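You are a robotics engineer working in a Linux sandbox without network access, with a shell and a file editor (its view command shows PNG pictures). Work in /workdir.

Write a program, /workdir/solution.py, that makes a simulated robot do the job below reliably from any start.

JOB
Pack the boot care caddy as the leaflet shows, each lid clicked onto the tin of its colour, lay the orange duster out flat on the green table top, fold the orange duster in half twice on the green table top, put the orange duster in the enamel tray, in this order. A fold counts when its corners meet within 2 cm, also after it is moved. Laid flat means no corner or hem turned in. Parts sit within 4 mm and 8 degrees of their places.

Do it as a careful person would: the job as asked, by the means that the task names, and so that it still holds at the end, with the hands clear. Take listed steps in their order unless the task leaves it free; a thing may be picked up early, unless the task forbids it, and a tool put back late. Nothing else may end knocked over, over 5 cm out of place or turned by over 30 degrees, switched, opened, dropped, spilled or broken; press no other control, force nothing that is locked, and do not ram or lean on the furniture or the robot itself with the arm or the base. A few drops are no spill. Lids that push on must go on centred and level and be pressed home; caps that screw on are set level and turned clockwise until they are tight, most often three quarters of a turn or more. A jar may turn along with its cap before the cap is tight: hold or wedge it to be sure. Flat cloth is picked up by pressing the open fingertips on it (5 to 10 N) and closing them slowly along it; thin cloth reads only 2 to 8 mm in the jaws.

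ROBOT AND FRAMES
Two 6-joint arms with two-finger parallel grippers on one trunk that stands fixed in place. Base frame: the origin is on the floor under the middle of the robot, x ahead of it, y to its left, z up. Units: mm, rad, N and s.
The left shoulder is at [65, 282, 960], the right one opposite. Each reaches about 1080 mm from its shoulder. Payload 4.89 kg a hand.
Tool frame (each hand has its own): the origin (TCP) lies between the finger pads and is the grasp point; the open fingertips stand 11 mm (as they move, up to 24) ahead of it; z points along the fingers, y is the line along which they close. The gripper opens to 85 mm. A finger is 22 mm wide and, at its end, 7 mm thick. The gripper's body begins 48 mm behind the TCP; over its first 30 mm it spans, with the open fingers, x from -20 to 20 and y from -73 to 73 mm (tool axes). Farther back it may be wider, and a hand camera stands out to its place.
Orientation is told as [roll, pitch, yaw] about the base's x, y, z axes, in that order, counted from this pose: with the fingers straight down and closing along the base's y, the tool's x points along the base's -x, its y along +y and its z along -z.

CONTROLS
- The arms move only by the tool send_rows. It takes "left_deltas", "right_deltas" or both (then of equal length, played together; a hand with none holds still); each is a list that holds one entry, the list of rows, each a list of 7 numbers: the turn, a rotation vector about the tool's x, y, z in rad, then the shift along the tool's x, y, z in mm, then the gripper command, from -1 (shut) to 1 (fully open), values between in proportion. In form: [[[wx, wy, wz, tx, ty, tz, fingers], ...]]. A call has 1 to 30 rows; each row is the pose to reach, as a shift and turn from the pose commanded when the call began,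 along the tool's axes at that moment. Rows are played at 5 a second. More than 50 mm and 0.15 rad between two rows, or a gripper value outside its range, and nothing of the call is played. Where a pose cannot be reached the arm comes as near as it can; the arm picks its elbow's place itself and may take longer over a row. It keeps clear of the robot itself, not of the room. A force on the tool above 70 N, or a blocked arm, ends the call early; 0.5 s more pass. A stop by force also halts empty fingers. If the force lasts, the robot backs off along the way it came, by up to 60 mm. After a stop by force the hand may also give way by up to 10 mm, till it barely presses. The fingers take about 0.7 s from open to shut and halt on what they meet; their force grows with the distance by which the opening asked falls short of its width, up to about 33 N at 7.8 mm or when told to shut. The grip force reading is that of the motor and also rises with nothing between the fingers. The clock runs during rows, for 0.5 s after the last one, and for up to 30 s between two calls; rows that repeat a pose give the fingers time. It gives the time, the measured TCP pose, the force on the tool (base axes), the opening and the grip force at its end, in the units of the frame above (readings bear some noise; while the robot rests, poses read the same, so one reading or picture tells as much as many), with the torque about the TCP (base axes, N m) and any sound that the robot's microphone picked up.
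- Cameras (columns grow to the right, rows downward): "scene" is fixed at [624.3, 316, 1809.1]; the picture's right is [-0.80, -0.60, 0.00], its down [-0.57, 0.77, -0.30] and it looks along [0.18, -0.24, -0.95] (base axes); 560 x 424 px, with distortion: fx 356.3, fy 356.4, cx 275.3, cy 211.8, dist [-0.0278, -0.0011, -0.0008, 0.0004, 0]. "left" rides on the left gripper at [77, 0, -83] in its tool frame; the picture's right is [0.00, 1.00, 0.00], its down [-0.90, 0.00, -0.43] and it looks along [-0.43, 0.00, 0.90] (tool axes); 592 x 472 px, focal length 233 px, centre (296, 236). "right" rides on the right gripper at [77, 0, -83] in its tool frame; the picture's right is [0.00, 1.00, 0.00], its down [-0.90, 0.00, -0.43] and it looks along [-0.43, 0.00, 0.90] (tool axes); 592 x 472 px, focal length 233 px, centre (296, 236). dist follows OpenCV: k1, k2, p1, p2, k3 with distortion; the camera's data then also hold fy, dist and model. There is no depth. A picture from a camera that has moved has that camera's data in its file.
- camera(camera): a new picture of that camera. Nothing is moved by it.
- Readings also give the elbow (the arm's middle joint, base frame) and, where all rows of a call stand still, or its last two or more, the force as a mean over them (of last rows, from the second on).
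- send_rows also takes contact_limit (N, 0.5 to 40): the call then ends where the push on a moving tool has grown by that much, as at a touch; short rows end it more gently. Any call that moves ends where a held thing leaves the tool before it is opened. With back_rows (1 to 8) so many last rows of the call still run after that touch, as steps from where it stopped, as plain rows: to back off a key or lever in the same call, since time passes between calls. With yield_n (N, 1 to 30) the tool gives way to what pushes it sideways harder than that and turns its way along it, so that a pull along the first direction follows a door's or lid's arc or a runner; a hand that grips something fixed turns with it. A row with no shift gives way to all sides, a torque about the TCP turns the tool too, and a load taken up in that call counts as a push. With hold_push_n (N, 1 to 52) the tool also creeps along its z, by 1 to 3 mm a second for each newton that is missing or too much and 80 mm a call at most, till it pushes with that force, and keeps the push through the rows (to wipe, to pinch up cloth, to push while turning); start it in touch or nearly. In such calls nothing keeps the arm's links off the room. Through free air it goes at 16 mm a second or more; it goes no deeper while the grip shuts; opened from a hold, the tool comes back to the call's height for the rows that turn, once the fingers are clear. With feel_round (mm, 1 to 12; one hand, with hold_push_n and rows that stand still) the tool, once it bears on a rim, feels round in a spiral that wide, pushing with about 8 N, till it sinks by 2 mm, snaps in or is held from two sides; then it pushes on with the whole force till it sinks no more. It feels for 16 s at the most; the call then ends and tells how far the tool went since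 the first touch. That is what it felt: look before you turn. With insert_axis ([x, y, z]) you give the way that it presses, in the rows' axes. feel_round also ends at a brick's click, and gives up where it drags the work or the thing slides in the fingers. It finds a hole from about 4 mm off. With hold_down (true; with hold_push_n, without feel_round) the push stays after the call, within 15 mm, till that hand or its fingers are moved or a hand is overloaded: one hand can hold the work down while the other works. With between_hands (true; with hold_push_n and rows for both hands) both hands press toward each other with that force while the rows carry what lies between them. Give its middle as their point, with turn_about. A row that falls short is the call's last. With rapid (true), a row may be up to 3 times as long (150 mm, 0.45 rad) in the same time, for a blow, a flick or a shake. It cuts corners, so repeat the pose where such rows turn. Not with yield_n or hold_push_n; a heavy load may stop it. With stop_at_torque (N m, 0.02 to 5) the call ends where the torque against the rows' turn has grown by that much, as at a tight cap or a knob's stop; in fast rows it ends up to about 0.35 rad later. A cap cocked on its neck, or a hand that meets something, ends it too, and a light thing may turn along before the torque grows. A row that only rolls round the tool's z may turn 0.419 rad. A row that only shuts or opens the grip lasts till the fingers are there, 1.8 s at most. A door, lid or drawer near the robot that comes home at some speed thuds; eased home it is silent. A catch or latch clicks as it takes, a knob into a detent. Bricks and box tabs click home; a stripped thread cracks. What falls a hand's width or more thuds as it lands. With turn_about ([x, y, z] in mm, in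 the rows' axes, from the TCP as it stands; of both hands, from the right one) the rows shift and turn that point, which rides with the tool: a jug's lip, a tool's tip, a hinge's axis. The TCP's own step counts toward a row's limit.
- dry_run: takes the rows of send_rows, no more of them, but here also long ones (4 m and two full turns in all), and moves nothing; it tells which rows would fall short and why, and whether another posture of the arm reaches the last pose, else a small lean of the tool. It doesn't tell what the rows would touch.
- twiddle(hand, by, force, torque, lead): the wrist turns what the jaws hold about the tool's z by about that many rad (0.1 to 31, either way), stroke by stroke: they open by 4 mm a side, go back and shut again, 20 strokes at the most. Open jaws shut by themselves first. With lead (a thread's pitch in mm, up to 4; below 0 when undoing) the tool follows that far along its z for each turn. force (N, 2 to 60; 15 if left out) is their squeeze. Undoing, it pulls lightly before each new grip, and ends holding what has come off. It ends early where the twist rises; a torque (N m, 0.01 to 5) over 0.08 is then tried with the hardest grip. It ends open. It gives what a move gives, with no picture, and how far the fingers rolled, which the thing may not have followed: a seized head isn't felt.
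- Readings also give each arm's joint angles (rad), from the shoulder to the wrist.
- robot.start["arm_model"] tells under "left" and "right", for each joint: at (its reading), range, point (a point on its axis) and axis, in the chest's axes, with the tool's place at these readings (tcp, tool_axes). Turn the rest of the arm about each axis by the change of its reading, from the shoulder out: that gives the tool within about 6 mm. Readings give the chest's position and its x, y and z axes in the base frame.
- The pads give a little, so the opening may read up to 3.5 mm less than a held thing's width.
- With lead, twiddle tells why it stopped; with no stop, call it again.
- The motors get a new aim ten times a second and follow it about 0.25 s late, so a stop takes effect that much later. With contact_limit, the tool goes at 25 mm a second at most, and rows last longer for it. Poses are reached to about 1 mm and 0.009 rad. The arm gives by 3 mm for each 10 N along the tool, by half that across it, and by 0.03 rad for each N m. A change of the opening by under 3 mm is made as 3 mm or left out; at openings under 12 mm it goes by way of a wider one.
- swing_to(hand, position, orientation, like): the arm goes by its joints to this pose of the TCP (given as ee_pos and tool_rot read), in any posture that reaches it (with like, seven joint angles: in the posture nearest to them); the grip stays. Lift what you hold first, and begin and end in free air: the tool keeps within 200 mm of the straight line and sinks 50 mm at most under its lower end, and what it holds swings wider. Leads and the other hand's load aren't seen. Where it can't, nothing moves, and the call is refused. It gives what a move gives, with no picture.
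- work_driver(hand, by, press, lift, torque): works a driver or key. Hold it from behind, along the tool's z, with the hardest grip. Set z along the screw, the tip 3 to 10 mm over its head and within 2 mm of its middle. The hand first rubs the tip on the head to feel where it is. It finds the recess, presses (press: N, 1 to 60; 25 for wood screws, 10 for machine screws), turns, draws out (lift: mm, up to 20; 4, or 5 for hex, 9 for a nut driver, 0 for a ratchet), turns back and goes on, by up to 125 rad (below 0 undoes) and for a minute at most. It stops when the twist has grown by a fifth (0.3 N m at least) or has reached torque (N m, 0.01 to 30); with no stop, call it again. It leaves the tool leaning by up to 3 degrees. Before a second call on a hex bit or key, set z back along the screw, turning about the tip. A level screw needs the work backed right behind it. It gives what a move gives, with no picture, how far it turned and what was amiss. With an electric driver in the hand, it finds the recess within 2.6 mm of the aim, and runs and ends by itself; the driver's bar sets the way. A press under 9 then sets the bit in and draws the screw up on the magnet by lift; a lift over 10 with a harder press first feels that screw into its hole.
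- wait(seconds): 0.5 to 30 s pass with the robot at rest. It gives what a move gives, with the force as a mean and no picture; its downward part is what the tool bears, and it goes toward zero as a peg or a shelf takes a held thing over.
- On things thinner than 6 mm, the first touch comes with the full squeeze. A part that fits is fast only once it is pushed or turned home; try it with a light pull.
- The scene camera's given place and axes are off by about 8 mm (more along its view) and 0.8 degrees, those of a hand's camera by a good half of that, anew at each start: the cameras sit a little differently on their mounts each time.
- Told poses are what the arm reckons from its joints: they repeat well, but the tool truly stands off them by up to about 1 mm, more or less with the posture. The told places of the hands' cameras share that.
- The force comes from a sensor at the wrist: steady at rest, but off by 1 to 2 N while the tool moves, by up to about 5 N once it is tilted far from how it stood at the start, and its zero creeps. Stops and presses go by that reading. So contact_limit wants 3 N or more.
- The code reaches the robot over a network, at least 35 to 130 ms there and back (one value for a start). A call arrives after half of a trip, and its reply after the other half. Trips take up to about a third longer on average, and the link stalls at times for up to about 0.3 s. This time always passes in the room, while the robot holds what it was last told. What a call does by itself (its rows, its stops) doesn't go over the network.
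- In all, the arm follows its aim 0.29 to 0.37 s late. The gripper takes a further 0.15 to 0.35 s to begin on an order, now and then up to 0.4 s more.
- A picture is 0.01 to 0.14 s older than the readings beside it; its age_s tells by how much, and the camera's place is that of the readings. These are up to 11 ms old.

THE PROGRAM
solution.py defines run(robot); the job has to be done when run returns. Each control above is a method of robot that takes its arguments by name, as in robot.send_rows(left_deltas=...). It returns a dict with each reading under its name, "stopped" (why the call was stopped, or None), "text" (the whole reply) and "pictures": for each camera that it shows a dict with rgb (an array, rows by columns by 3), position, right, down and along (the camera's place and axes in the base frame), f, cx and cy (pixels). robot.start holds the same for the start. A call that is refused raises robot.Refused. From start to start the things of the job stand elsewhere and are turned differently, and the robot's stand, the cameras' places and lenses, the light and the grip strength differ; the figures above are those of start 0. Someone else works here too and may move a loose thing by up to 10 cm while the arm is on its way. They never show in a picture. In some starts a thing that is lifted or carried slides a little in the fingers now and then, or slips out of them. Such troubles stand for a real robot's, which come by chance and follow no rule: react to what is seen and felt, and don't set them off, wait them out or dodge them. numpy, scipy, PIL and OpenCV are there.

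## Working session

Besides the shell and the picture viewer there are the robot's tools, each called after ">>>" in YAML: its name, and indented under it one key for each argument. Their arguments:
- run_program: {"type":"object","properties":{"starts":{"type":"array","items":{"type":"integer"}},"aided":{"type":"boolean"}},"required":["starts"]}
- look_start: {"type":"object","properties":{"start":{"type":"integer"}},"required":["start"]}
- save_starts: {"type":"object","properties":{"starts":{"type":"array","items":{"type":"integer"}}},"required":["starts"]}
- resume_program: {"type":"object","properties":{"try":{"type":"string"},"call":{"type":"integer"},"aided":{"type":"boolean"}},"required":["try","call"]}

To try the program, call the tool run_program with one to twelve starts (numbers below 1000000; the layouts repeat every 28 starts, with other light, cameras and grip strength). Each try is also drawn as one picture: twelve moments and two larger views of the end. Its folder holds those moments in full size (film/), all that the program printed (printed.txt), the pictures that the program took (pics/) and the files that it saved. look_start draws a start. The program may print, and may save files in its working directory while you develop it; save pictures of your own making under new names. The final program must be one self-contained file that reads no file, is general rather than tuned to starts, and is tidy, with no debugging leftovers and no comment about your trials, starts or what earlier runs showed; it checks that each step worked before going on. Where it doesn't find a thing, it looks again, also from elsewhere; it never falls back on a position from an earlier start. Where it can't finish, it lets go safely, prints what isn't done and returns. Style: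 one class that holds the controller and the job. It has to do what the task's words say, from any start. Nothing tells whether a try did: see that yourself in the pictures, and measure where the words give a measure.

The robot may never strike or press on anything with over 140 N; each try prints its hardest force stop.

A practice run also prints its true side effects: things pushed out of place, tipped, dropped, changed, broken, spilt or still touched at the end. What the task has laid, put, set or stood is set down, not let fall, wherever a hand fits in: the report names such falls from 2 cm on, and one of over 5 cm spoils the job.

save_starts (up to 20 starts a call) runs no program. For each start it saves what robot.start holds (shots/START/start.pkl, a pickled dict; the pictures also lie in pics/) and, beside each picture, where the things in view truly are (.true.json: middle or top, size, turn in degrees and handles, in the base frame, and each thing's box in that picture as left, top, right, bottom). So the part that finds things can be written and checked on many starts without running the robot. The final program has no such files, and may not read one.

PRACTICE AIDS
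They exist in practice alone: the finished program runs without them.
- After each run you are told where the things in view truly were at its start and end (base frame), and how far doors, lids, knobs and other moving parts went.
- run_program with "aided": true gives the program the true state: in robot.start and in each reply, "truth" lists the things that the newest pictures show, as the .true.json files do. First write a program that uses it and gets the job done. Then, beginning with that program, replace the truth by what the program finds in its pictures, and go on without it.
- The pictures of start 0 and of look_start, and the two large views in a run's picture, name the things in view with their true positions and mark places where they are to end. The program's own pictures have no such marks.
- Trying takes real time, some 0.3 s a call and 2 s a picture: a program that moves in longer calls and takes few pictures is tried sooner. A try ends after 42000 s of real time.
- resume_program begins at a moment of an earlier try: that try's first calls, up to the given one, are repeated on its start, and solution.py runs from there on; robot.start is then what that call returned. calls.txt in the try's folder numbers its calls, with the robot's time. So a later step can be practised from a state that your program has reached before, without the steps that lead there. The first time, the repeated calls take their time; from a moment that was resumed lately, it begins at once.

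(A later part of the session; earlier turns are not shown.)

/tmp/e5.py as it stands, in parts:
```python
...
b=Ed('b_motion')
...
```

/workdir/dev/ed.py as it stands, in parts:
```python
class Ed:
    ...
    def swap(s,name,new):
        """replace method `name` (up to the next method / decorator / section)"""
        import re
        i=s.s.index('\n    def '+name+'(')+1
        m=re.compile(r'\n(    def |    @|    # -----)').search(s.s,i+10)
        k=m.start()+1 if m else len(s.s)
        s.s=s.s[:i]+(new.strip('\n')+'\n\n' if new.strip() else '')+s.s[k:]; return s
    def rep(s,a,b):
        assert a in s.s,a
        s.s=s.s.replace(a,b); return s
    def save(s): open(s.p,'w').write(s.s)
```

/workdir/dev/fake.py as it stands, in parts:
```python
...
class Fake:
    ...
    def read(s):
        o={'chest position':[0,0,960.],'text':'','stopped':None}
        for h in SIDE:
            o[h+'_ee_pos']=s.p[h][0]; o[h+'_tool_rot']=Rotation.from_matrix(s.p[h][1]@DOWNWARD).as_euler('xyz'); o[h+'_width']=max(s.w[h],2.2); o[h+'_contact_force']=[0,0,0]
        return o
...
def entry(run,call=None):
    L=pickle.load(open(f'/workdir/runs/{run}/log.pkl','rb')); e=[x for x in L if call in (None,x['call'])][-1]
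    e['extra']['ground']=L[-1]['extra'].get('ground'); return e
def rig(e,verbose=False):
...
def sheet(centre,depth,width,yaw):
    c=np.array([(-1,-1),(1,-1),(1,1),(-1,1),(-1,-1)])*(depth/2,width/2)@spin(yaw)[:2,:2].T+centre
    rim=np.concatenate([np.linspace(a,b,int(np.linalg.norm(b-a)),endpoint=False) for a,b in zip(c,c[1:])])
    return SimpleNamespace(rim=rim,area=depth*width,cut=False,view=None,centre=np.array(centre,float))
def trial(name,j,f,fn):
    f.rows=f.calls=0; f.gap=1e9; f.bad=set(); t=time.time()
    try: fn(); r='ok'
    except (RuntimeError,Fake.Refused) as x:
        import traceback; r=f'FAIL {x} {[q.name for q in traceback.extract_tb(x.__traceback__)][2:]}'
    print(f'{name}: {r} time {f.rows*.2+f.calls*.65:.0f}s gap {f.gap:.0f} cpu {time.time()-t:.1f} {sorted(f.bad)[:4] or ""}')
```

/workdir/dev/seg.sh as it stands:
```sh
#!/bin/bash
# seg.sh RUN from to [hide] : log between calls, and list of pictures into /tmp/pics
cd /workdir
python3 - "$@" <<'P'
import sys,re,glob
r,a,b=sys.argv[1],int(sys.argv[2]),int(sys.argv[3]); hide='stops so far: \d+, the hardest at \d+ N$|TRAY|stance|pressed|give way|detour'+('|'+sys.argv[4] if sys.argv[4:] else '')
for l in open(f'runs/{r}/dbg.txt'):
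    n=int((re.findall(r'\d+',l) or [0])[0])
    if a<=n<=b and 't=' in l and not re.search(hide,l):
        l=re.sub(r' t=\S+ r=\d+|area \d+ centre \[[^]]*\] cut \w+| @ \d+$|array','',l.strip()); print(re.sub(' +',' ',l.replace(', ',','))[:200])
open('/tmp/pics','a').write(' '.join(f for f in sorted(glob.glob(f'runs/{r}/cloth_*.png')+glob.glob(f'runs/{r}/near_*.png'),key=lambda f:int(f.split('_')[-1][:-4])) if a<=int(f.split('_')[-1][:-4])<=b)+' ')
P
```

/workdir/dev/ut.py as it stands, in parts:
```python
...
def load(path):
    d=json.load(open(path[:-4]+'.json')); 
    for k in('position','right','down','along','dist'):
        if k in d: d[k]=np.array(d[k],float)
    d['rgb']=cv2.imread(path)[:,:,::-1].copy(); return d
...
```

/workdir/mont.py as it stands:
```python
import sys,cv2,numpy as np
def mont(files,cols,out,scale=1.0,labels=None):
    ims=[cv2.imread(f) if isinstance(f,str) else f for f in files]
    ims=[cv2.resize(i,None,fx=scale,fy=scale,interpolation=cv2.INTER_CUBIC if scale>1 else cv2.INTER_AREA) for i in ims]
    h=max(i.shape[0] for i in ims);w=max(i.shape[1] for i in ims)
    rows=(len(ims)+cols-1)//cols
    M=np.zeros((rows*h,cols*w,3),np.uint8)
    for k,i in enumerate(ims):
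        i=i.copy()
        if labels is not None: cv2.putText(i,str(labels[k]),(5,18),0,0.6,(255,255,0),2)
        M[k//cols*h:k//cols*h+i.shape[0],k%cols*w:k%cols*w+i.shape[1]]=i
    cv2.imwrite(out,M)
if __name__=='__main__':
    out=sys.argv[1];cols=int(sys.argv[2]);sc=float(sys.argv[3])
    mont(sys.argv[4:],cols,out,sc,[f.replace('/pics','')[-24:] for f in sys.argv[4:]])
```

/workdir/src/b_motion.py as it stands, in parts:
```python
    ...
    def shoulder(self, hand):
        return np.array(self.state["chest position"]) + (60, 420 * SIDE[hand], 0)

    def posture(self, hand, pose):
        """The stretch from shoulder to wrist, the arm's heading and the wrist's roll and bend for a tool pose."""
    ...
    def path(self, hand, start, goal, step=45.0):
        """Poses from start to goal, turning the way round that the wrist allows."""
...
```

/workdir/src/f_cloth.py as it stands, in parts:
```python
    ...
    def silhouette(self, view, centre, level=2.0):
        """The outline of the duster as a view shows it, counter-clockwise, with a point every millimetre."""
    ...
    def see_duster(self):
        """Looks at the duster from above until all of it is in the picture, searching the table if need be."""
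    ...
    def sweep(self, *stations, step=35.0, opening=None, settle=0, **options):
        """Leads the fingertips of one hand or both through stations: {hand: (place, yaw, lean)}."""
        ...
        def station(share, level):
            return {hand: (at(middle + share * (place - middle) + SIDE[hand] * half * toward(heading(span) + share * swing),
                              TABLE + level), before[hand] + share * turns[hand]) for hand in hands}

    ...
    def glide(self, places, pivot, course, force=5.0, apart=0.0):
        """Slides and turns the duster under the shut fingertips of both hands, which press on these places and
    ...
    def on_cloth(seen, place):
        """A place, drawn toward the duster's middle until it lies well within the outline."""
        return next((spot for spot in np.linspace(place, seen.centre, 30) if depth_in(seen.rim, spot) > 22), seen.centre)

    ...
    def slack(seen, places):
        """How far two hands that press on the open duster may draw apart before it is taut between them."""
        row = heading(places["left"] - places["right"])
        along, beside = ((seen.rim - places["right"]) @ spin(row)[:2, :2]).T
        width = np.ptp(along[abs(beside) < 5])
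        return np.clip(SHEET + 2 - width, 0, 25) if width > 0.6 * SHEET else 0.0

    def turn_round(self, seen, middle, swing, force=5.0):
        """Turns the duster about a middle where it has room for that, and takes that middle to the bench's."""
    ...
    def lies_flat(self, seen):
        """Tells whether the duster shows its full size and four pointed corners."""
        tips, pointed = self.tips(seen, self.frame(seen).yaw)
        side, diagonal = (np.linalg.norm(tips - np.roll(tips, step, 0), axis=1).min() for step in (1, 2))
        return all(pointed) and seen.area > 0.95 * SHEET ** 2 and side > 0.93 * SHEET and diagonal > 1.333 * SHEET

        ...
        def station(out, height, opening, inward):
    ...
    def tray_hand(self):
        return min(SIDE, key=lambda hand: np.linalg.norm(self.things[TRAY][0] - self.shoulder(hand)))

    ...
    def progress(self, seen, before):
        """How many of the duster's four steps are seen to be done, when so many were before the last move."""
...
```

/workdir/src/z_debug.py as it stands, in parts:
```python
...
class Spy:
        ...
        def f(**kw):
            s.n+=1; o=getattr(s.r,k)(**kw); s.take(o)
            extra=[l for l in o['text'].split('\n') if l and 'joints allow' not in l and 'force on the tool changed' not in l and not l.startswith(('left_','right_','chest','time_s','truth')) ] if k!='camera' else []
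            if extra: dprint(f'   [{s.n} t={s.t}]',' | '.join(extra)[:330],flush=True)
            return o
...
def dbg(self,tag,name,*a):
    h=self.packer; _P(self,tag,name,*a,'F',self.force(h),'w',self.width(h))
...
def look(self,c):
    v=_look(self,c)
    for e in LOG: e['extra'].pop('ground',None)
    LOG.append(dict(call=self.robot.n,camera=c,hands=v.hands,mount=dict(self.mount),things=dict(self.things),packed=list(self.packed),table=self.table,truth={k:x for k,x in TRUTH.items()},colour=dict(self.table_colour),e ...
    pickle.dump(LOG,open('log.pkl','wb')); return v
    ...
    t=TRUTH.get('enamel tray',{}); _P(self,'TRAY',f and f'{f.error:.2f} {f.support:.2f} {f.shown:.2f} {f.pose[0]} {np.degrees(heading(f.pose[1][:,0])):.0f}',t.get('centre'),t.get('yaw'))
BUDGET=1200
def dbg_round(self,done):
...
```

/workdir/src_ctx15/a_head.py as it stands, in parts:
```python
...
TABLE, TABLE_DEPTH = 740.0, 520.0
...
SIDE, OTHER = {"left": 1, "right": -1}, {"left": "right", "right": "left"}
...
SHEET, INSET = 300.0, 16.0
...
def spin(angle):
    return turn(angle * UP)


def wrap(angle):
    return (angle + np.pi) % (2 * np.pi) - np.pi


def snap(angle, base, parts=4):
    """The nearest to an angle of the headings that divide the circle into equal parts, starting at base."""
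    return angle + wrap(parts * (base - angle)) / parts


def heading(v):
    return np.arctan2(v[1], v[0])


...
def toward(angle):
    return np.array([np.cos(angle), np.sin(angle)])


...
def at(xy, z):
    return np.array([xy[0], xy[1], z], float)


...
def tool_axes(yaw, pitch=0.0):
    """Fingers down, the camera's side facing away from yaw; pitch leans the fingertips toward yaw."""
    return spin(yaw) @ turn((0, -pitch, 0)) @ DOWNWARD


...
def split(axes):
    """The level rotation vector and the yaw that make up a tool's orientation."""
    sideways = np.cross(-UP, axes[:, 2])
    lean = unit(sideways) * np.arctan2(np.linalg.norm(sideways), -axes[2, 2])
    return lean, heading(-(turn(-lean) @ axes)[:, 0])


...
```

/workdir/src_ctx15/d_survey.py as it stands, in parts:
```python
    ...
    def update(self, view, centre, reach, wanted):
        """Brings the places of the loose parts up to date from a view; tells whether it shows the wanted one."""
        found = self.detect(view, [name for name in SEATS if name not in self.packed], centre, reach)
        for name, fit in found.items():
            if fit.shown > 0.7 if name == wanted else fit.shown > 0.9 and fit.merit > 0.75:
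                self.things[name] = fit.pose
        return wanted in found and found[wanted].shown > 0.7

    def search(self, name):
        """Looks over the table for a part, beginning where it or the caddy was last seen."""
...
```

View /workdir/v/a.png

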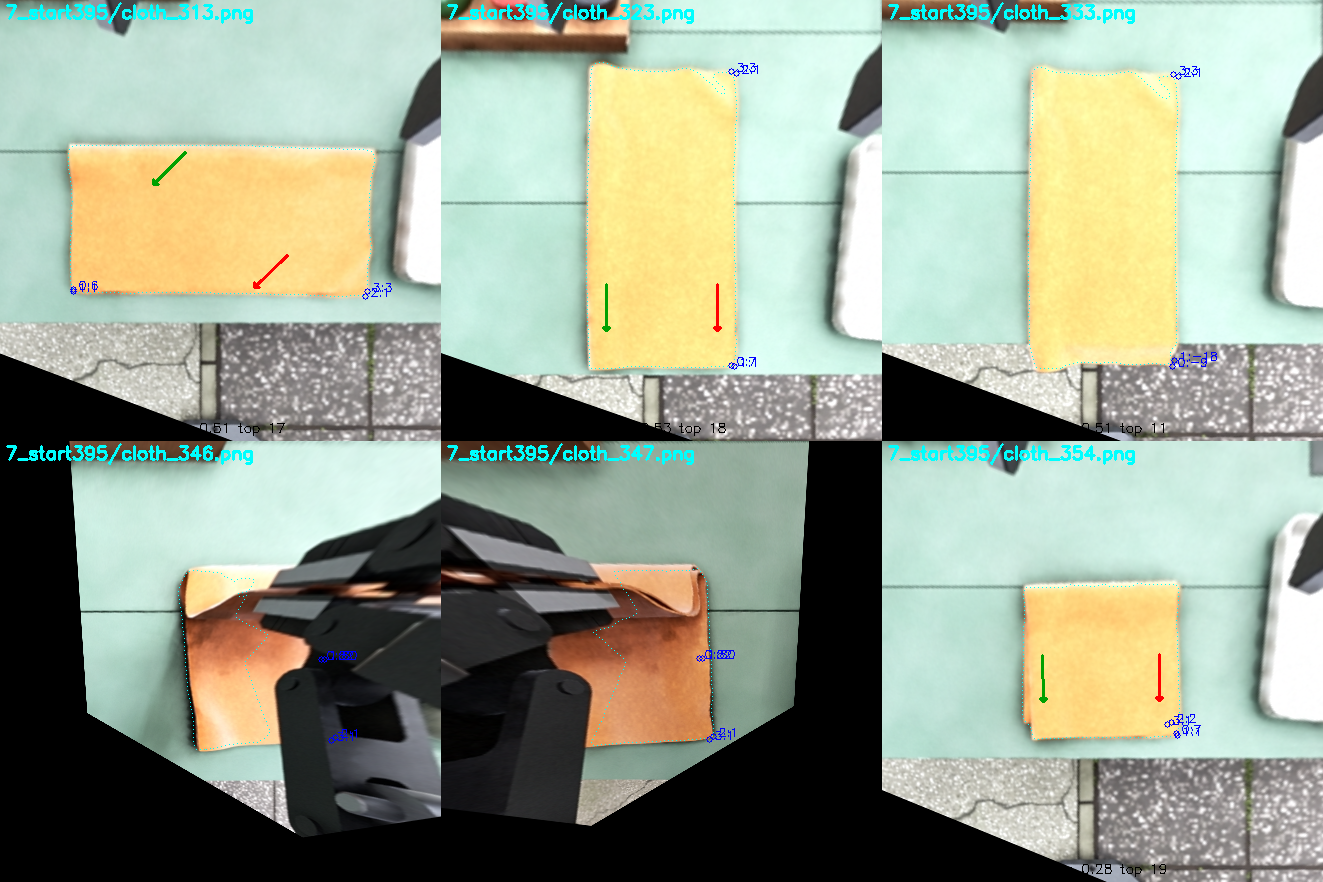

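```bash
cd /workdir; cat dev/t64.py; cat dev/fake.py; cat dev/ed.py; grep -n "blunt" src/*.py | cut -c1-140
```

```text
import sys; sys.path.insert(0,'/workdir/dev')
from fake import *
for run in ['087_start380','087_start390','078_start306','087_start371','087_start395']:
    e=entry(run); j,f,_=rig(e); b=j.bench; a=heading(b.ahead); j.dbg_peek=lambda *a:None
    j.P=lambda *a:a[0] in('dodge','clasp','stow') and print('    ',a[0],*a[-2:])
    def hard(h,p,m):
        r,be,ro,bend=j.posture(h,p); return 165<r<814 and abs(ro)<3.03 and bend<4.72 and SIDE[h]*p[1][:,2]@spin(be)[:,1]<.825
    f.j=SimpleNamespace(reaches=hard,posture=j.posture,gap=j.gap)
    j.see_tray=lambda v:None
    print(run,b.edge)
    for name,dep,wid,w in(('over',300,300,2),('f1',300,300,2),('f2',300,150,3),('stow',150,150,4)):
        f.p={h:(at(j.shoulder(h)+(400,0,0),TABLE+290),tool_axes(0)) for h in SIDE}; j.state.update(f.read())
        s=sheet(b.edge+(dep/2-28)*b.ahead,dep,wid,a); j.duster=s.centre; j.width=lambda h:w
        j.silhouette=lambda v,c,l=2:s if l==2 else sheet(s.centre+70*b.ahead,dep,wid,a)
        j.see_duster()
        hem=SimpleNamespace(ends=j.tips(sheet(b.centre,300,300,a),a+np.pi)[0][:2],open=True)
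        trial('  '+name,j,f,{'over':lambda:j.turn_over(sheet(b.centre,300,300,a),j.frame(s),hem),'f1':lambda:j.fold(s,1),'f2':lambda:j.fold(s,2),'stow':lambda:j.stow(s)}[name]); j.pinched={}
from off import *
class Fake:
    class Refused(Exception): pass
    def __init__(s,e):
        s.p={h:e['hands'][h][:2] for h in SIDE}; s.w={h:85. for h in SIDE}; s.rows=0; s.calls=0; s.gap=1e9; s.reach=0; s.start=s.read()
    def read(s):
        o={'chest position':[0,0,960.],'text':'','stopped':None}
        for h in SIDE:
            o[h+'_ee_pos']=s.p[h][0]; o[h+'_tool_rot']=Rotation.from_matrix(s.p[h][1]@DOWNWARD).as_euler('xyz'); o[h+'_width']=max(s.w[h],2.2); o[h+'_contact_force']=[0,0,0]
        return o
    def send_rows(s,**k):
        s.calls+=1; tr={}
        for h in SIDE:
            if h+'_deltas' not in k: continue
            P,A=s.p[h]; rows=k[h+'_deltas'][0]; tr[h]=[]
            for n,r in enumerate(rows):
                q=P+A@r[3:6],A@turn(r[:3])
                d,a=np.linalg.norm(q[0]-s.p[h][0]),Rotation.from_matrix(q[1].T@s.p[h][1]).magnitude()
                if d>50 or a>0.15: raise s.Refused(f'{h} row {n+1} {d:.0f} {a:.2f}')
                s.p[h]=q; s.w[h]=(r[6]+1)*42.5; tr[h].append(q)
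                if not s.j.reaches(h,q,-3): s.bad.add((h,s.calls,int(round(s.j.posture(h,q)[0],-1)),*np.round(s.j.posture(h,q)[2:],1).tolist()))
        s.rows+=len(rows)
        s.gap=min(s.gap,min(s.j.gap({**s.p,**{h:t[n] for h,t in tr.items()}}) for n in range(len(rows))))
        return s.read()
def ground(j):
    pl=j.grid((700,0),900,4); loc=pl@j.table.axes[:2,:2]
    bare=np.all((loc>j.table.low)&(loc<j.table.high),-1)
    for n in (CADDY,TRAY):
        p,a=j.things[n]; bare&=distance_to(shape_of(n),(np.dstack([pl,0*bare+TABLE+9])-p)@a)>0
    clear=bare|(loc[...,1]<j.table.low[1]+12)&(loc[...,1]>j.table.low[1]-200)
    j.ground=pl,*(4*(ndimage.distance_transform_edt(f)-ndimage.distance_transform_edt(~f)) for f in (bare,clear))
def entry(run,call=None):
    L=pickle.load(open(f'/workdir/runs/{run}/log.pkl','rb')); e=[x for x in L if call in (None,x['call'])][-1]
    e['extra']['ground']=L[-1]['extra'].get('ground'); return e
def rig(e,verbose=False):
    f=Fake(e); j=Job(f); f.j=j; f.bad=set()
    j.mount=dict(e['mount']); j.things=dict(e['things']); j.calibrated=set(j.mount); j.packed=list(e['packed']); j.table=e['table']; j.table_colour=dict(e['colour'])
    j.bench=e['extra']['bench']; j.duster=e['extra']['duster']; j.ground=e['extra'].get('ground')
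    j.bench.facing=snap(heading(j.bench.centre),heading(j.bench.ahead)); j.bench.askew=wrap(heading(j.bench.edge)-heading(j.bench.ahead))
    if j.ground is None: ground(j)
    for n in('dbg2','dbg_cloth','dbg_spots','dbg_hang','dbg_round','dbg_raw','P'): setattr(j,n,lambda *a:None)
    if verbose: j.P=lambda *a:print('   ',*a)
    j.look=lambda c:None
    return j,f,None
def sheet(centre,depth,width,yaw):
    c=np.array([(-1,-1),(1,-1),(1,1),(-1,1),(-1,-1)])*(depth/2,width/2)@spin(yaw)[:2,:2].T+centre
    rim=np.concatenate([np.linspace(a,b,int(np.linalg.norm(b-a)),endpoint=False) for a,b in zip(c,c[1:])])
    return SimpleNamespace(rim=rim,area=depth*width,cut=False,view=None,centre=np.array(centre,float))
def trial(name,j,f,fn):
    f.rows=f.calls=0; f.gap=1e9; f.bad=set(); t=time.time()
    try: fn(); r='ok'
    except (RuntimeError,Fake.Refused) as x:
        import traceback; r=f'FAIL {x} {[q.name for q in traceback.extract_tb(x.__traceback__)][2:]}'
    print(f'{name}: {r} time {f.rows*.2+f.calls*.65:.0f}s gap {f.gap:.0f} cpu {time.time()-t:.1f} {sorted(f.bad)[:4] or ""}')
class Ed:
    def __init__(s,name): s.p=f'/workdir/src/{name}.py'; s.s=open(s.p).read()
    def swap(s,name,new):
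        """replace method `name` (up to the next method / decorator / section)"""
        import re
        i=s.s.index('\n    def '+name+'(')+1
        m=re.compile(r'\n(    def |    @|    # -----)').search(s.s,i+10)
        k=m.start()+1 if m else len(s.s)
        s.s=s.s[:i]+(new.strip('\n')+'\n\n' if new.strip() else '')+s.s[k:]; return s
    def rep(s,a,b):
        assert a in s.s,a
        s.s=s.s.replace(a,b); return s
    def save(s): open(s.p,'w').write(s.s)
src/f_cloth.py:124:        blunt = np.linalg.norm(rim - tip, axis=1).min()
src/f_cloth.py:126:        return SimpleNamespace(tip=tip if blunt < 6 else rim[index], index=index, blunt=blunt, angle=angle,
src/f_cloth.py:982:        self.P('frame', round(np.degrees(heading(frame.ahead)), 1), round(frame.depth), round(frame.width), 'area', round
```

```bash
cd /workdir; cat > dev/t68.py <<'E'
import sys; sys.path.insert(0,'/workdir/dev')
from fake import *
for run in ['087_start380','087_start390','078_start306','087_start371','087_start395','087_start398']:
    e=entry(run); j,f,_=rig(e); b=j.bench; a=heading(b.ahead)
    def hard(h,p,m):
        r,be,ro,bend=j.posture(h,p); return 165<r<814 and abs(ro)<3.03 and bend<4.72 and SIDE[h]*p[1][:,2]@spin(be)[:,1]<.825
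    f.j=SimpleNamespace(reaches=hard,posture=j.posture,gap=j.gap)
    swing=wrap(heading(SIDE[j.tray_hand()]*b.aside)-heading(-b.ahead))
    print(run,b.edge,np.degrees([a,b.facing,swing]))
    c=b.edge+110*b.ahead
    for lead in (0,.15,.3,.5):
        f.p={h:(at(j.shoulder(h)+(400,0,0),TABLE+290),tool_axes(0)) for h in SIDE}; j.state.update(f.read())
        # the long axis lies along the edge at the start
        along=abs(wrap(b.facing-a))<.1
        row=toward(b.facing+np.pi/2-swing*(lead if along else 1-lead))
        s=sheet(c,150,300,a)
        places={h:j.on_cloth(s,c+sd*110*row) for h,sd in SIDE.items()}
        trial(f'  {lead}',j,f,lambda:j.glide(places,c,[(b.centre-20*b.ahead,0.),(b.centre-20*b.ahead,swing),(b.centre,swing)],8.))
E
cd dev; python3 t68.py
```

```text
087_start380 [512.27  90.05] [ 89.83  -0.17 -90.  ]
  0: ok time 16s gap 51 cpu 0.2 
  0.15: ok time 18s gap 76 cpu 0.2 
  0.3: ok time 17s gap 87 cpu 0.2 
  0.5: ok time 17s gap 47 cpu 0.3 
087_start390 [535.9  140.18] [ 90.04   0.04 -90.  ]
  0: ok time 16s gap 54 cpu 0.2 
  0.15: ok time 18s gap 79 cpu 0.2 
  0.3: ok time 17s gap 76 cpu 0.2 
  0.5: ok time 17s gap 37 cpu 0.3 
078_start306 [520.11 140.06] [ 89.96  -0.04 -90.  ]
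  0: ok time 16s gap 55 cpu 0.2 
  0.15: ok time 18s gap 81 cpu 0.2 
  0.3: ok time 17s gap 75 cpu 0.2 
  0.5: ok time 17s gap 36 cpu 0.3 
087_start371 [590.16 -33.87] [-0.18 -0.18 90.  ]
  0: ok time 17s gap 52 cpu 0.2 
  0.15: ok time 18s gap 51 cpu 0.2 
  0.3: ok time 19s gap 56 cpu 0.2 
  0.5: ok time 18s gap 46 cpu 0.2 
087_start395 [590.06  36.18] [ 0.02  0.02 90.  ]
  0: ok time 17s gap 42 cpu 0.2 
  0.15: ok time 17s gap 41 cpu 0.2 
  0.3: ok time 17s gap 65 cpu 0.2 
  0.5: ok time 18s gap 44 cpu 0.2 
087_start398 [591.46  -1.43] [-0.14 -0.14 90.  ]
  0: ok time 17s gap 54 cpu 0.2 
  0.15: ok time 18s gap 37 cpu 0.2 
  0.3: ok time 19s gap 60 cpu 0.2 
  0.5: ok time 18s gap 48 cpu 0.2 
```

```bash
cd /workdir; grep -E "^ ?354 " runs/087_start380/dbg.txt | cut -c1-220; grep -E "^ ?339 " runs/087_start390/dbg.txt | cut -c1-220; rm -f /tmp/pics; dev/seg.sh 087_start395 357 456 "glided|CLOTH" 2>/dev/null | cut -c1-150; python3 mont.py v/a.png 5 0.62 runs/087_start380/cloth_354.png runs/087_start390/cloth_339.png $(cat /tmp/pics)
```

```text
354 t=710 r=1120 CLOTH area 38994 centre [502.4 218.8] cut False open 0.48 top 754.0 [[413, 67, 726], [417, 73, 722], [447, 357, 741], [443, 352, 742]] @ 354
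354 t=710 r=1120 frame 84.3 276 151 area 43.3 fill 0.937 blunt [4.5 4.1 3.6 4.4] [77. 97. 80. 90.] juts 420
354 t=710 r=1120 ROUND done 0 open 0.48 top 14.0 pairs [  6.   8. 281. 286. 287. 292.]
354 t=710 r=1120 stance {'left': (-6, 30), 'right': (174, 0)} 33
339 t=670 r=988 CLOTH area 41776 centre [536.7 273.5] cut False open 0.48 top 756.0 [[461, 120, 719], [469, 125, 717], [463, 406, 741], [460, 404, 748]] @ 339
339 t=670 r=988 frame 90.5 282 155 area 46.4 fill 0.957 blunt [1.8 5.4 3.1 3.3] [89. 88. 84. 89.] juts 398
339 t=670 r=988 ROUND done 0 open 0.48 top 16.0 pairs [  8.  10. 281. 282. 285. 287.]
339 t=670 r=988 stance {'left': (1, 35), 'right': (58, 10)} 45
357 present 152.9028799572177 [-51.3 11.2] -0.49999999999999434
367 present 152.9028799572177 [1.2 1.1] 0.0
368 clasp {'right': ([581.6,-27.2])} {'right': 1.25} 44
377 clasped right tip [581.9 -27.2 744.1] F [ 0.4 -1. 6.8] w 3.0 |
379 TROUBLE the duster's corners were not caught 0 ['finish_duster','stow','clasp']
382 frame 8.5 147 156 area 23.3 fill 0.911 blunt [4.7 4.6 1.3 5.4] [ 86. 85. 93. 110.] juts 243
382 ROUND done 3 open 0.25 top 19.0 pairs [ 5. 10. 11. 12. 12. 14.]
385 present 147.0 [-1.9 13.8] -8.500000000000005
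395 present 147.0 [3.1 0.2] -0.9999999999999887
396 clasp {'right': ([581.6,-26.3])} {'right': 1.25} 44
405 clasped right tip [582.2 -26.6 741.7] F [ 0.6 -0.9 3.4] w 9.1 |
407 TROUBLE the duster's corners were not caught 0 ['finish_duster','stow','clasp']
410 frame 21.5 152 158 area 23.1 fill 0.861 blunt [2.5 4.5 3.3 2.6] [ 90. 83. 91. 127.] juts 240
410 ROUND done 3 open 0.25 top 20.0 pairs [ 5. 8. 11. 12. 14. 16.]
413 present 151.45467587969193 [ 1.3 25.1] -21.50000000000001
423 present 151.45467587969193 [ 7.6 -0.9] -0.9999999999999887
433 present 151.45467587969193 [8.8 0.5] -1.5000000000000084
443 present 151.45467587969193 [ 9.3 -0.4] -0.49999999999999434
453 TROUBLE the duster does not slide into place 0 ['finish_duster','stow','present']
455 frame 0.5 135 157 area 22.6 fill 0.961 blunt [5.1 4.7 1.5 5.6] [ 96. 84. 94. 104.] juts 248
455 ROUND done 0 open 0.25 top 18.0 pairs [ 4. 10. 12. 13. 14. 16.]
455 steady 82.46515997076449 226.67424840288908
```

View /workdir/v/a.png

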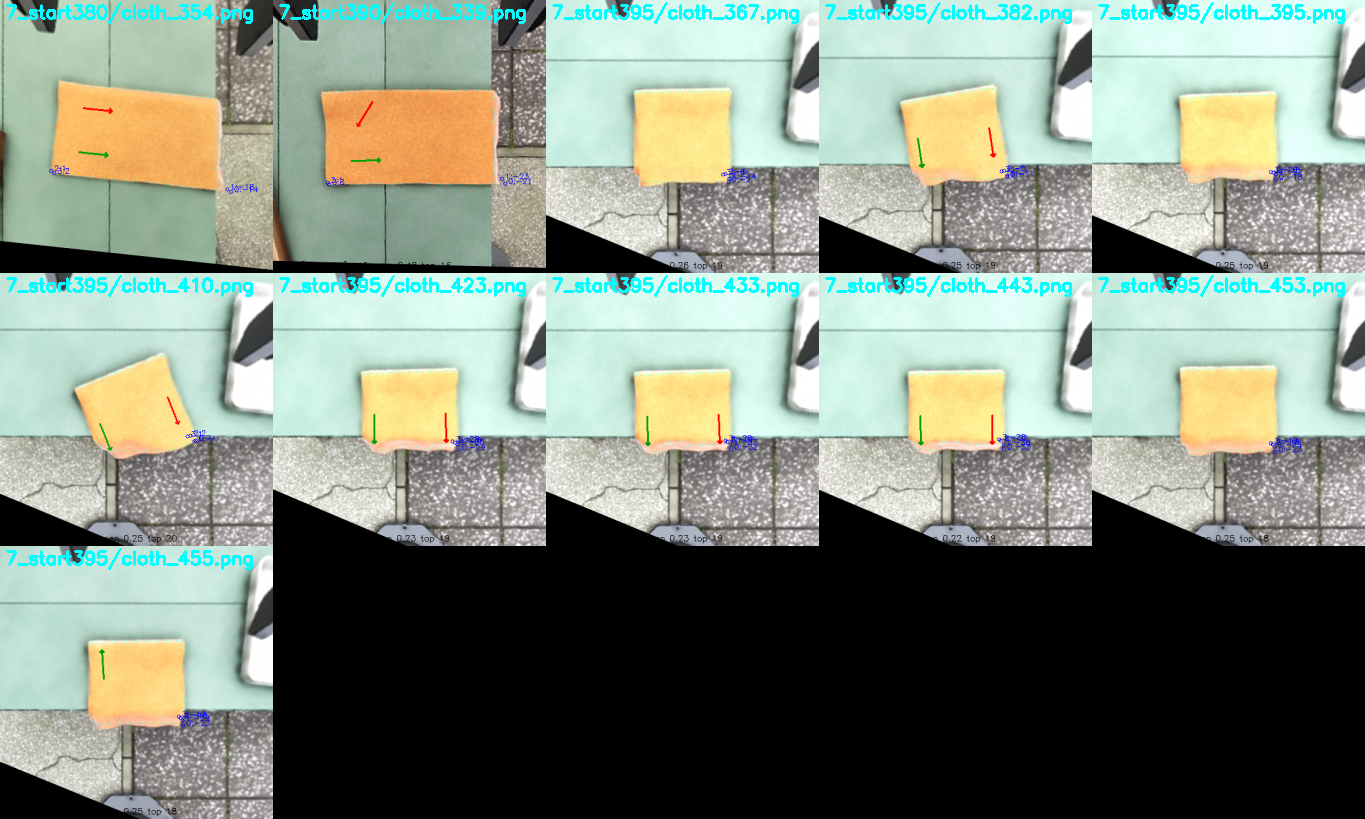

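```bash
cd /workdir; cat > dev/t69.py <<'E'
import re,glob,sys,numpy as np,pickle
np.set_printoptions(precision=0,suppress=True,linewidth=200)
n_h=int(sys.argv[1])
for d in sorted(x for a in sys.argv[2:] for x in glob.glob(f'/workdir/runs/{a}*/dbg.txt')):
    try: L=pickle.load(open(d[:-7]+'log.pkl','rb')); b=L[-1]['extra']['bench']
    except Exception: continue
    if not b: continue
    c=None
    for l in open(d):
        if ' CLOTH ' in l and '[[' in l: c=np.array(eval(re.search(r'\[\[.*\]\]',l)[0]),float)
        if ' present ' in l: ln=float(l.split('present ')[1].split()[0])
        if ' clasp {' in l: hands=l.split('}')[0].count('array'); cc=c
        if ' clasped ' in l and hands==n_h and cc is not None:
            out=-(cc[:,:2]-b.edge)@b.ahead; z=cc[:,2]-740
            if n_h==2 and (np.ptp(cc[out>-40,:2]@b.aside)>100 if (out>-40).any() else 1): continue
            k=out>-40
            arc=np.hypot(out,np.minimum(z,0))[k]
            print(d.split('/')[-2],l.split()[0],'len',round(ln),'arc',np.sort(arc),'z',z[k][np.argsort(arc)],'w',re.findall(r' w ([-\d.]+)',l),re.findall(r'F (\[.*?\])',l))
E
python3 dev/t69.py 1 07 08 09
```

```text
070_start225 116 len 149 arc [25. 25. 28. 29.] z [-16.  -7. -21. -25.] w ['4.6'] ['[0.5 0.2 7.8]']
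071_start255 403 len 152 arc [19. 23. 24. 27.] z [-3.  3. -8. -6.] w ['4.4'] ['[ 0.  -4.7  3.1]']
071_start258 418 len 150 arc [27. 27. 28. 28.] z [-14. -20. -17.  -9.] w ['4.3'] ['[1.6 1.2 5.2]']
071_start260 346 len 148 arc [22. 23. 29. 30.] z [ -2. -16.  -6. -20.] w ['4.4'] ['[ 2.3 -0.4  6. ]']
071_start262 354 len 150 arc [25. 26. 26. 29.] z [-12. -19. -20. -17.] w ['4.4'] ['[-2.1 -4.5  6.7]']
071_start264 408 len 153 arc [22. 24. 25. 25.] z [-11. -13.  -8. -10.] w ['3.6'] ['[2.3 6.1 4.4]']
071_start264 442 len 147 arc [32. 33. 33. 34.] z [-28. -25. -24. -26.] w ['4.4'] ['[0.2 5.5 2. ]']
071_start266 582 len 152 arc [20. 20. 25. 25.] z [  3.  -8. -17. -11.] w ['3.6'] ['[ 2.7 -0.6  3.6]']
071_start266 616 len 147 arc [27. 28. 31. 33.] z [ -8. -17. -30. -26.] w ['12.4'] ['[ 1.5 -1.1  1.6]']
071_start266 650 len 147 arc [32. 34. 34. 37.] z [-17. -27. -34. -31.] w ['4.8'] ['[ 3.1 -0.9  4.9]']
071_start269 461 len 151 arc [23. 25. 28. 30.] z [-16. -14. -10. -14.] w ['4.4'] ['[ 0.4 -0.5  9.3]']
074_start262 44 len 150 arc [24. 26. 27. 29.] z [-11. -19. -20. -17.] w ['4.4'] ['[-1.9 -4.4  6.8]']
075_start262 24 len 150 arc [26. 27. 28. 29.] z [-14. -21. -23. -19.] w ['4.4'] ['[-1.3 -4.8  7. ]']
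076_start262 27 len 151 arc [23. 23. 24. 28.] z [-13.  -7. -15. -12.] w ['4.4'] ['[-1.4 -4.4  6.5]']
078_start280 371 len 155 arc [24. 24. 27. 27.] z [-11. -10.  -2. -11.] w ['4.5'] ['[ 0.2 -1.   6.7]']
078_start282 377 len 156 arc [18. 20. 26. 29.] z [-3. -7. -2. -7.] w ['4.4'] ['[-0.5 -0.4  4.6]']
078_start287 553 len 155 arc [22. 25. 26. 28.] z [ -9. -10.  -4.   3.] w ['4.4'] ['[-0.6  2.4  4.4]']
078_start289 361 len 155 arc [22. 23. 25. 27.] z [-11. -14.  -6.  -8.] w ['4.6'] ['[0.1 1.3 4.3]']
078_start293 399 len 156 arc [18. 20. 26. 27.] z [-6. -6. -1. -4.] w ['4.0'] ['[ 3.8  0.3 11.1]']
078_start299 497 len 154 arc [24. 24. 25. 29.] z [-12.  -9.  -2.  -6.] w ['4.2'] ['[0.6 1.4 7.3]']
078_start301 401 len 155 arc [17. 20. 24. 26.] z [-5. -5.  3. -7.] w ['4.7'] ['[2.1 1.9 8.2]']
078_start303 414 len 155 arc [21. 21. 25. 28.] z [-6. -7. -5. -8.] w ['4.5'] ['[-2.4  1.7  8.3]']
087_start364 354 len 155 arc [24. 25. 26. 26.] z [ -1. -10.  -9.  -8.] w ['4.4'] ['[0.6 1.7 7.4]']
087_start368 478 len 155 arc [20. 21. 24. 27.] z [ -8. -10. -11.  -7.] w ['4.0'] ['[2.1 3.5 7.5]']
087_start371 391 len 156 arc [19. 19. 23. 28.] z [-11.  -4.  -3.   1.] w ['3.6'] ['[ 0.9 -2.4  5.5]']
087_start374 380 len 153 arc [16. 18. 30. 30.] z [-7. -4. -3. -3.] w ['4.1'] ['[ 1.3 -3.7  5.8]']
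087_start377 379 len 155 arc [22. 23. 26. 27.] z [-6. -9. -7. -1.] w ['4.8'] ['[ 5.6 -1.4  9.9]']
087_start383 409 len 152 arc [24. 25. 26. 28.] z [-12. -14. -17.  -4.] w ['4.5'] ['[-2.   0.4  4.1]']
087_start386 373 len 156 arc [19. 19. 25. 27.] z [-7. -6. -7.  4.] w ['4.4'] ['[ 2.  -0.1  4.4]']
087_start393 407 len 155 arc [18. 18. 27. 29.] z [-7. -5.  2. -7.] w ['4.3'] ['[ 3.2 -1.4  6.2]']
087_start395 377 len 153 arc [13. 15. 24. 25.] z [ -5.  -8. -14.  -2.] w ['3.0'] ['[ 0.4 -1.   6.8]']
087_start395 405 len 147 arc [24. 25. 33. 33.] z [-18. -20. -18. -27.] w ['9.1'] ['[ 0.6 -0.9  3.4]']
090_start380 62 len 153 arc [20. 20. 27. 27.] z [ 0. -3.  7. -8.] w ['4.4', '0.0'] ['[-1.   3.2 12.5]', '[-0.2  0.3  0.7]']
091_start390 62 len 156 arc [19. 20. 25. 27.] z [-8. -5. -4. -6.] w ['4.7', '0.0'] ['[1.1 1.8 7.9]', '[ 0.3 -0.3 -0.4]']
092_start371 31 len 150 arc [24. 24. 27. 30.] z [-11. -17. -11.  -8.] w ['3.9'] ['[ 1.6 -1.5  6.9]']
093_start371 31 len 149 arc [23. 24. 27. 30.] z [-17. -11. -11.  -9.] w ['4.5'] ['[ 1.6 -1.9  7. ]']
```

```bash
cd /workdir; cat > dev/t70.py <<'E'
import re,glob,sys,numpy as np,pickle
np.set_printoptions(precision=0,suppress=True,linewidth=200)
A={1:[],2:[]}
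for d in sorted(x for a in sys.argv[1:] for x in glob.glob(f'/workdir/runs/{a}*/dbg.txt')):
    try: L=pickle.load(open(d[:-7]+'log.pkl','rb')); b=L[-1]['extra']['bench']
    except Exception: continue
    if not b: continue
    c=top=None; out=[]
    for l in open(d):
        if ' CLOTH ' in l and '[[' in l: c=np.array(eval(re.search(r'\[\[.*\]\]',l)[0]),float)
        if ' shifts ' in l: top=c[:,2]>780
        if 'ROUND' in l:
            q=(c[:,:2]-b.edge)@np.transpose([b.ahead,b.aside])
            if top is not None and top.sum()==2:
                t,u=q[top],q[~top]; t=t[np.argsort(t[:,1])]; u=u[np.argsort(u[:,1])]
                if np.ptp(t[:,1])>150: A[1].append((t-u).ravel()); out.append(f'f1 {A[1][-1]}')
                else:
                    s=np.sign(t[0,1]); A[2].append((t-u).mean(0)*(1,s)); out.append(f'f2 {A[2][-1]}')
            top=None
            if 'done 4' in l or 'done 3' in l: out.append(f'D{l.split("done ")[1][0]} {np.linalg.norm(c[:,None]-c,axis=-1).max():.0f}')
    print(d.split('/')[-2],*out)
np.set_printoptions(precision=1)
for k in A: print(k,np.median(A[k],0),np.std(A[k],0))
E
python3 dev/t70.py 078 087 090 091
```

```text
078_start280 f1 [-5. -0. -3. -1.] f2 [-4. -3.] D3 10 D4 15
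078_start282 f1 [-1. -3. -1. -1.] f2 [-8.  2.] D3 11 D4 7
078_start284
078_start287 f1 [-6.  1.  1. -0.] f1 [-14.   3.  -5.   5.] f2 [-3.  8.] D3 18 D4 17
078_start289 f1 [-3. -0. -6.  1.] f2 [-2.  0.] D3 5 D4 13
078_start293 f1 [-4. -1.  0.  0.] f2 [-7.  2.] D3 9 D4 9
078_start299 f1 [-1. -1.  0. -2.] f2 [-4. -1.] D3 9 D4 10
078_start301 f1 [-6.  1.  0. -2.] f2 [-5.  3.] D3 11 D4 13
078_start303 f1 [-1. -0.  0.  0.] f2 [-6.  2.] D3 8 D4 7
078_start306 f1 [-12.   4.  -3.  -0.]
087_start364 f1 [11. -2.  0. -2.] f2 [0. 2.] D3 7 D4 13
087_start368 f1 [-4. -3. -8.  2.] f2 [-6. -5.] D3 10 D4 12
087_start371 f1 [ 1. -3.  3.  3.] f2 [-5.  2.] D3 11 D4 21
087_start374 f1 [2. 2. 7. 4.] f2 [-13.  -0.] D3 17 D4 17
087_start377 f1 [-3. -2. -0.  2.] f2 [-4.  1.] D3 9 D4 12
087_start380 f1 [  1. -11.  -3.  -4.]
087_start383 f1 [-2. -2. -4.  5.] f2 [ 1. -1.] D3 10 D4 17
087_start386 f1 [-2.  1. -4.  1.] f2 [-5. -1.] D3 14 D4 18
087_start390 f1 [-10.   0.  -3.   0.] f1 [ 4.  1. -2.  1.]
087_start393 f1 [ 2. -1.  3.  0.] f2 [-9. -2.] D3 11 D4 10
087_start395 f1 [ 5. -2.  2. -0.] f2 [-11.   7.] D3 15 D3 14 D3 16
087_start398 f1 [-20.  21.  22.  23.]
090_start380 f2 [1. 7.] D3 14 D4 18
091_start390 f2 [-7.  1.] D3 9 D4 5
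1 [-2. -0. -0.  0.] [6.5 5.3 5.7 5.1]
2 [-5.5  1. ] [3.6 3.3]
```

```bash
cd /workdir; cp -r src src_ctx16; cat > /tmp/e.py <<'E'
import sys; sys.path.insert(0,'/workdir/dev')
from ed import Ed
e=Ed('f_cloth')
e.rep('def silhouette(self, view, centre, level=2.0):','def silhouette(self, view, centre, level=2.0, least=10000):')
e.rep('cv2.contourArea(contour) < 10000:','cv2.contourArea(contour) < least:')
e.rep('self.silhouette(self.look(hand), places[hand], 5.0)','self.silhouette(self.look(hand), places[hand], 5.0, 3000)')
e.rep('''        blunt = np.linalg.norm(rim - tip, axis=1).min()
        angle = (heading(before) - heading(after)) % (2 * np.pi)
        return SimpleNamespace(tip=tip if blunt < 6 else rim[index], index=index, blunt=blunt, angle=angle,
                               inward=toward(heading(after) + angle / 2))
''','''        sharp = np.linalg.norm(rim[(index + np.arange(-15, 16)) % len(rim)] - tip, axis=1).min() < 6
        angle = (heading(before) - heading(after)) % (2 * np.pi)
        return SimpleNamespace(tip=tip if sharp else rim[index], index=index, angle=angle, inward=toward(heading(after) + angle / 2))
''')
e.rep("'blunt', np.array([c.blunt for c in corners]), ","")
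e.rep('''    def turn_round(self, seen, middle, swing, force=5.0):
        """Turns the duster about a middle where it has room for that, and takes that middle to the bench's."""
''','''    def turn_round(self, seen, middle, swing, force=5.0, axis=None):
        """Turns the duster about a middle where it has room for that, and takes that middle to the bench's.
        The hands press on an axis with this heading, if one is given."""
''')
e.rep('''        row = toward(bench.facing + np.pi / 2 - swing / 2)
''','''        across = bench.facing + np.pi / 2 - swing / 2
        row = toward(across if axis is None else snap(across, axis, 2))
''')
e.rep('''        self.turn_round(seen, frame.centre, swing, 8.0)
''','''        swing = np.clip(swing, -1.7, 1.7)
        self.turn_round(seen, frame.centre, swing, 8.0, self.loose + np.pi / 2)
''')
e.swap('present','''
    def juts(self, seen):
        return ((seen.rim - self.bench.edge) @ self.bench.ahead).min() < -5

    def slide(self, seen, length, jut):
        """Slides a duster that is so long until it lies square to the table's edge and juts out over it by so much.
        Tells whether there was any need."""
        bench, frame = self.bench, self.frame(seen)
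        goal = bench.edge + (length / 2 - jut) * bench.ahead
        middle = frame.centre + frame.ahead * (np.percentile((seen.rim - frame.centre) @ frame.ahead, 95) - length / 2)
        swing, ahead = wrap(heading(bench.ahead) - frame.yaw), (goal - middle) @ bench.ahead
        self.P('present', length, goal - middle, np.degrees(swing))  #DBG
        if abs(ahead) + abs(swing) * frame.width / 2 < 6 and abs((goal - middle) @ bench.aside) < 40:
            return False
        leading = middle + np.sign(ahead - 5) * (length / 2 - 60) * frame.ahead
        places = {hand: leading + side * max(0.37 * frame.width, 52) * frame.aside for hand, side in SIDE.items()}
        self.glide(places, middle, [(goal, swing)], 5.0 if frame.width > 200 else 10.0, self.slack(seen, places))
        return True

    def present(self, seen, length, jut):
        """Makes the near side of the duster, which is about so long, jut out evenly over the table's edge.
        Gives how it is seen then, and its length."""
        length = max(np.ptp(np.percentile(seen.rim @ self.frame(seen).ahead, (5, 95))), length - 3)
        for _ in range(4):
            if not self.slide(seen, length, jut + 3 * (self.misses % 3)):
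                return seen, length
            seen = self.see_duster()
        raise RuntimeError("the duster does not slide into place")
''')
e.rep('''self.sweep(station(2, 0, slit, stroke / 2), station(0, 0, slit, 0), step=6, settle=1)''',
      '''self.sweep(station(4, 0, slit, stroke / 2), station(2, 0, slit, 0), step=6, settle=1)''')
e.rep('''        juts = ((seen.rim - self.bench.edge) @ self.bench.ahead).min() < -5
        outside''','''        outside''')
e.rep("'juts' * bool(juts)","'juts' * bool(self.juts(seen))")
e.rep('''if self.lies_flat(seen) and not juts or before == 1 and seen.area > (0.87 if juts else 0.92) * SHEET ** 2:''',
      '''if self.lies_flat(seen) and not self.juts(seen) or before == 1 and seen.area > 0.92 * SHEET ** 2:''')
e.rep('''                seen = self.see_duster()
                done = self.progress(seen, done if self.misses < 3 else 0)
''','''                seen, done = self.see_duster(), done if self.misses < 3 else 0
                if done and self.juts(seen) and self.slide(seen, self.frame(seen).depth, -18):
                    seen = self.see_duster()
                done = self.progress(seen, done)
''')
e.save()
E
python3 /tmp/e.py; grep -n "def snap" -A4 src/a_head.py; grep -n "def slack" -A7 src/f_cloth.py; sed -i 's/j.silhouette=lambda v,c,l=2:/j.silhouette=lambda v,c,l=2,m=0:/' dev/t64.py; cd dev; python3 t64.py | grep -v "^     "; python3 t65.py | tail -15
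```

```text
54:def snap(angle, base, parts=4):
55-    """The nearest to an angle of the headings that divide the circle into equal parts, starting at base."""
56-    return angle + wrap(parts * (base - angle)) / parts
57-
58-
645:    def slack(seen, places):
646-        """How far two hands that press on the open duster may draw apart before it is taut between them."""
647-        row = heading(places["left"] - places["right"])
648-        along, beside = ((seen.rim - places["right"]) @ spin(row)[:2, :2]).T
649-        width = np.ptp(along[abs(beside) < 5])
650-        return np.clip(SHEET + 2 - width, 0, 25) if width > 0.6 * SHEET else 0.0
651-
652-    def turn_round(self, seen, middle, swing, force=5.0, axis=None):
087_start380 [512.27  90.05]
  over: ok time 52s gap 33 cpu 1.9 
  f1: ok time 37s gap 33 cpu 1.2 
  f2: ok time 37s gap 21 cpu 1.2 
  stow: ok time 37s gap 158 cpu 1.5 [('left', 12, 810, -0.4, 1.3), ('left', 12, 810, -0.4, 1.4), ('left', 12, 810, -0.3, 1.4), ('left', 12, 810, -0.2, 1.4)]
087_start390 [535.9  140.18]
  over: ok time 53s gap 49 cpu 2.1 
  f1: ok time 37s gap 66 cpu 1.3 
  f2: ok time 37s gap 22 cpu 1.3 
  stow: ok time 36s gap 208 cpu 1.0 [('left', 12, 760, 0.1, 1.9), ('left', 12, 770, 0.1, 1.9), ('left', 12, 770, 0.2, 1.9), ('left', 12, 780, 0.2, 1.9)]
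078_start306 [520.11 140.06]
  over: ok time 53s gap 50 cpu 2.0 
  f1: ok time 37s gap 59 cpu 1.3 
  f2: ok time 37s gap 22 cpu 1.2 
  stow: ok time 37s gap 209 cpu 1.0 [('left', 12, 760, 0.1, 1.9), ('left', 12, 770, 0.1, 1.9), ('left', 12, 770, 0.2, 1.9), ('left', 12, 780, 0.2, 1.9)]
087_start371 [590.16 -33.87]
  over: ok time 50s gap 126 cpu 1.3 
  f1: ok time 35s gap 133 cpu 1.1 
  f2: ok time 35s gap 27 cpu 1.2 
  stow: ok time 38s gap 345 cpu 0.7 
087_start395 [590.06  36.18]
  over: ok time 51s gap 126 cpu 1.3 
  f1: ok time 35s gap 133 cpu 1.1 
  f2: ok time 35s gap 27 cpu 1.1 
  stow: ok time 37s gap 287 cpu 0.7 
087_start380 [512.27  90.05]
   over table 137 ball 28 [401. 157. 925.] ('left', 4) things 95 ball 8 [ 213.  494. 1012.] ('left', 21)Traceback (most recent call last):
  File "/workdir/dev/t65.py", line 20, in <module>
    {'over':lambda:j.turn_over(sheet(b.centre,300,300,a),j.frame(s),hem),'f1':lambda:j.fold(s,1),'f2':lambda:j.fold(s,2),'stow':lambda:j.stow(s)}[name](); j.pinched={}
    ~~~~~~~~~~~~~~~~~~~~~~~~~~~~~~~~~~~~~~~~~~~~~~~~~~~~~~~~~~~~~~~~~~~~~~~~~~~~~~~~~~~~~~~~~~~~~~~~~~~~~~~~~~~~~~~~~~~~~~~~~~~~~~~~~~~~~~~~~~~~~~~~~~~^^
  File "/workdir/dev/t65.py", line 20, in <lambda>
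    {'over':lambda:j.turn_over(sheet(b.centre,300,300,a),j.frame(s),hem),'f1':lambda:j.fold(s,1),'f2':lambda:j.fold(s,2),'stow':lambda:j.stow(s)}[name](); j.pinched={}
                                                                                     ~~~~~~^^^^^
  File "sol", line 2228, in fold
TypeError: <lambda>() takes from 2 to 3 positional arguments but 4 were given
```

```bash
cd /workdir; sed -i 's/lambda v,c,l=2:/lambda v,c,l=2,m=0:/' dev/t65.py; (cd dev; python3 t65.py | grep -E "start|stow"); grep -c "out of reach" runs/09[01]*/dbg.txt; sed -i 's/^BUDGET=1200/BUDGET=1700/' src/z_debug.py; ./build.sh
```

```text
087_start380 [512.27  90.05]
     stow [44.83 51.57] 2.91814448569525
   stow table 180 ball 5 [695. 137. 966.] ('left', 12) things 102 ball 28 [845.  13. 869.] ('left', 12)
087_start390 [535.9  140.18]
     stow [45.04 44.58] 2.928160104038503
   stow table 121 ball 8 [789. 199. 909.] ('left', 12) things 103 ball 28 [865. 112. 871.] ('left', 12)
087_start371 [590.16 -33.87]
     stow [44.82 54.01] 0.1603977510439023
   stow table 182 ball 28 [ 634. -468.  970.] ('right', 13) things 97 ball 28 [ 580. -528.  876.] ('right', 13)
087_start395 [590.06  36.18]
     stow [45.02 38.96] 0.10573359893265355
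   stow table 245 ball 28 [ 645. -259. 1033.] ('right', 12) things 100 ball 28 [ 520. -339.  882.] ('right', 12)
087_start364 [591.  52.]
     stow [45.   40.05] 0.0863870116001415
   stow table 229 ball 28 [ 637. -262. 1017.] ('right', 12) things 100 ball 28 [ 532. -332.  882.] ('right', 12)
087_start374 [591. -12.]
     stow [45.  42.5] 0.0435649886759748
   stow table 194 ball 28 [ 638. -450.  982.] ('right', 13) things 94 ball 28 [ 560. -508.  873.] ('right', 13)
runs/090_start380/dbg.txt:0
runs/091_start390/dbg.txt:0
2530 solution.py
```

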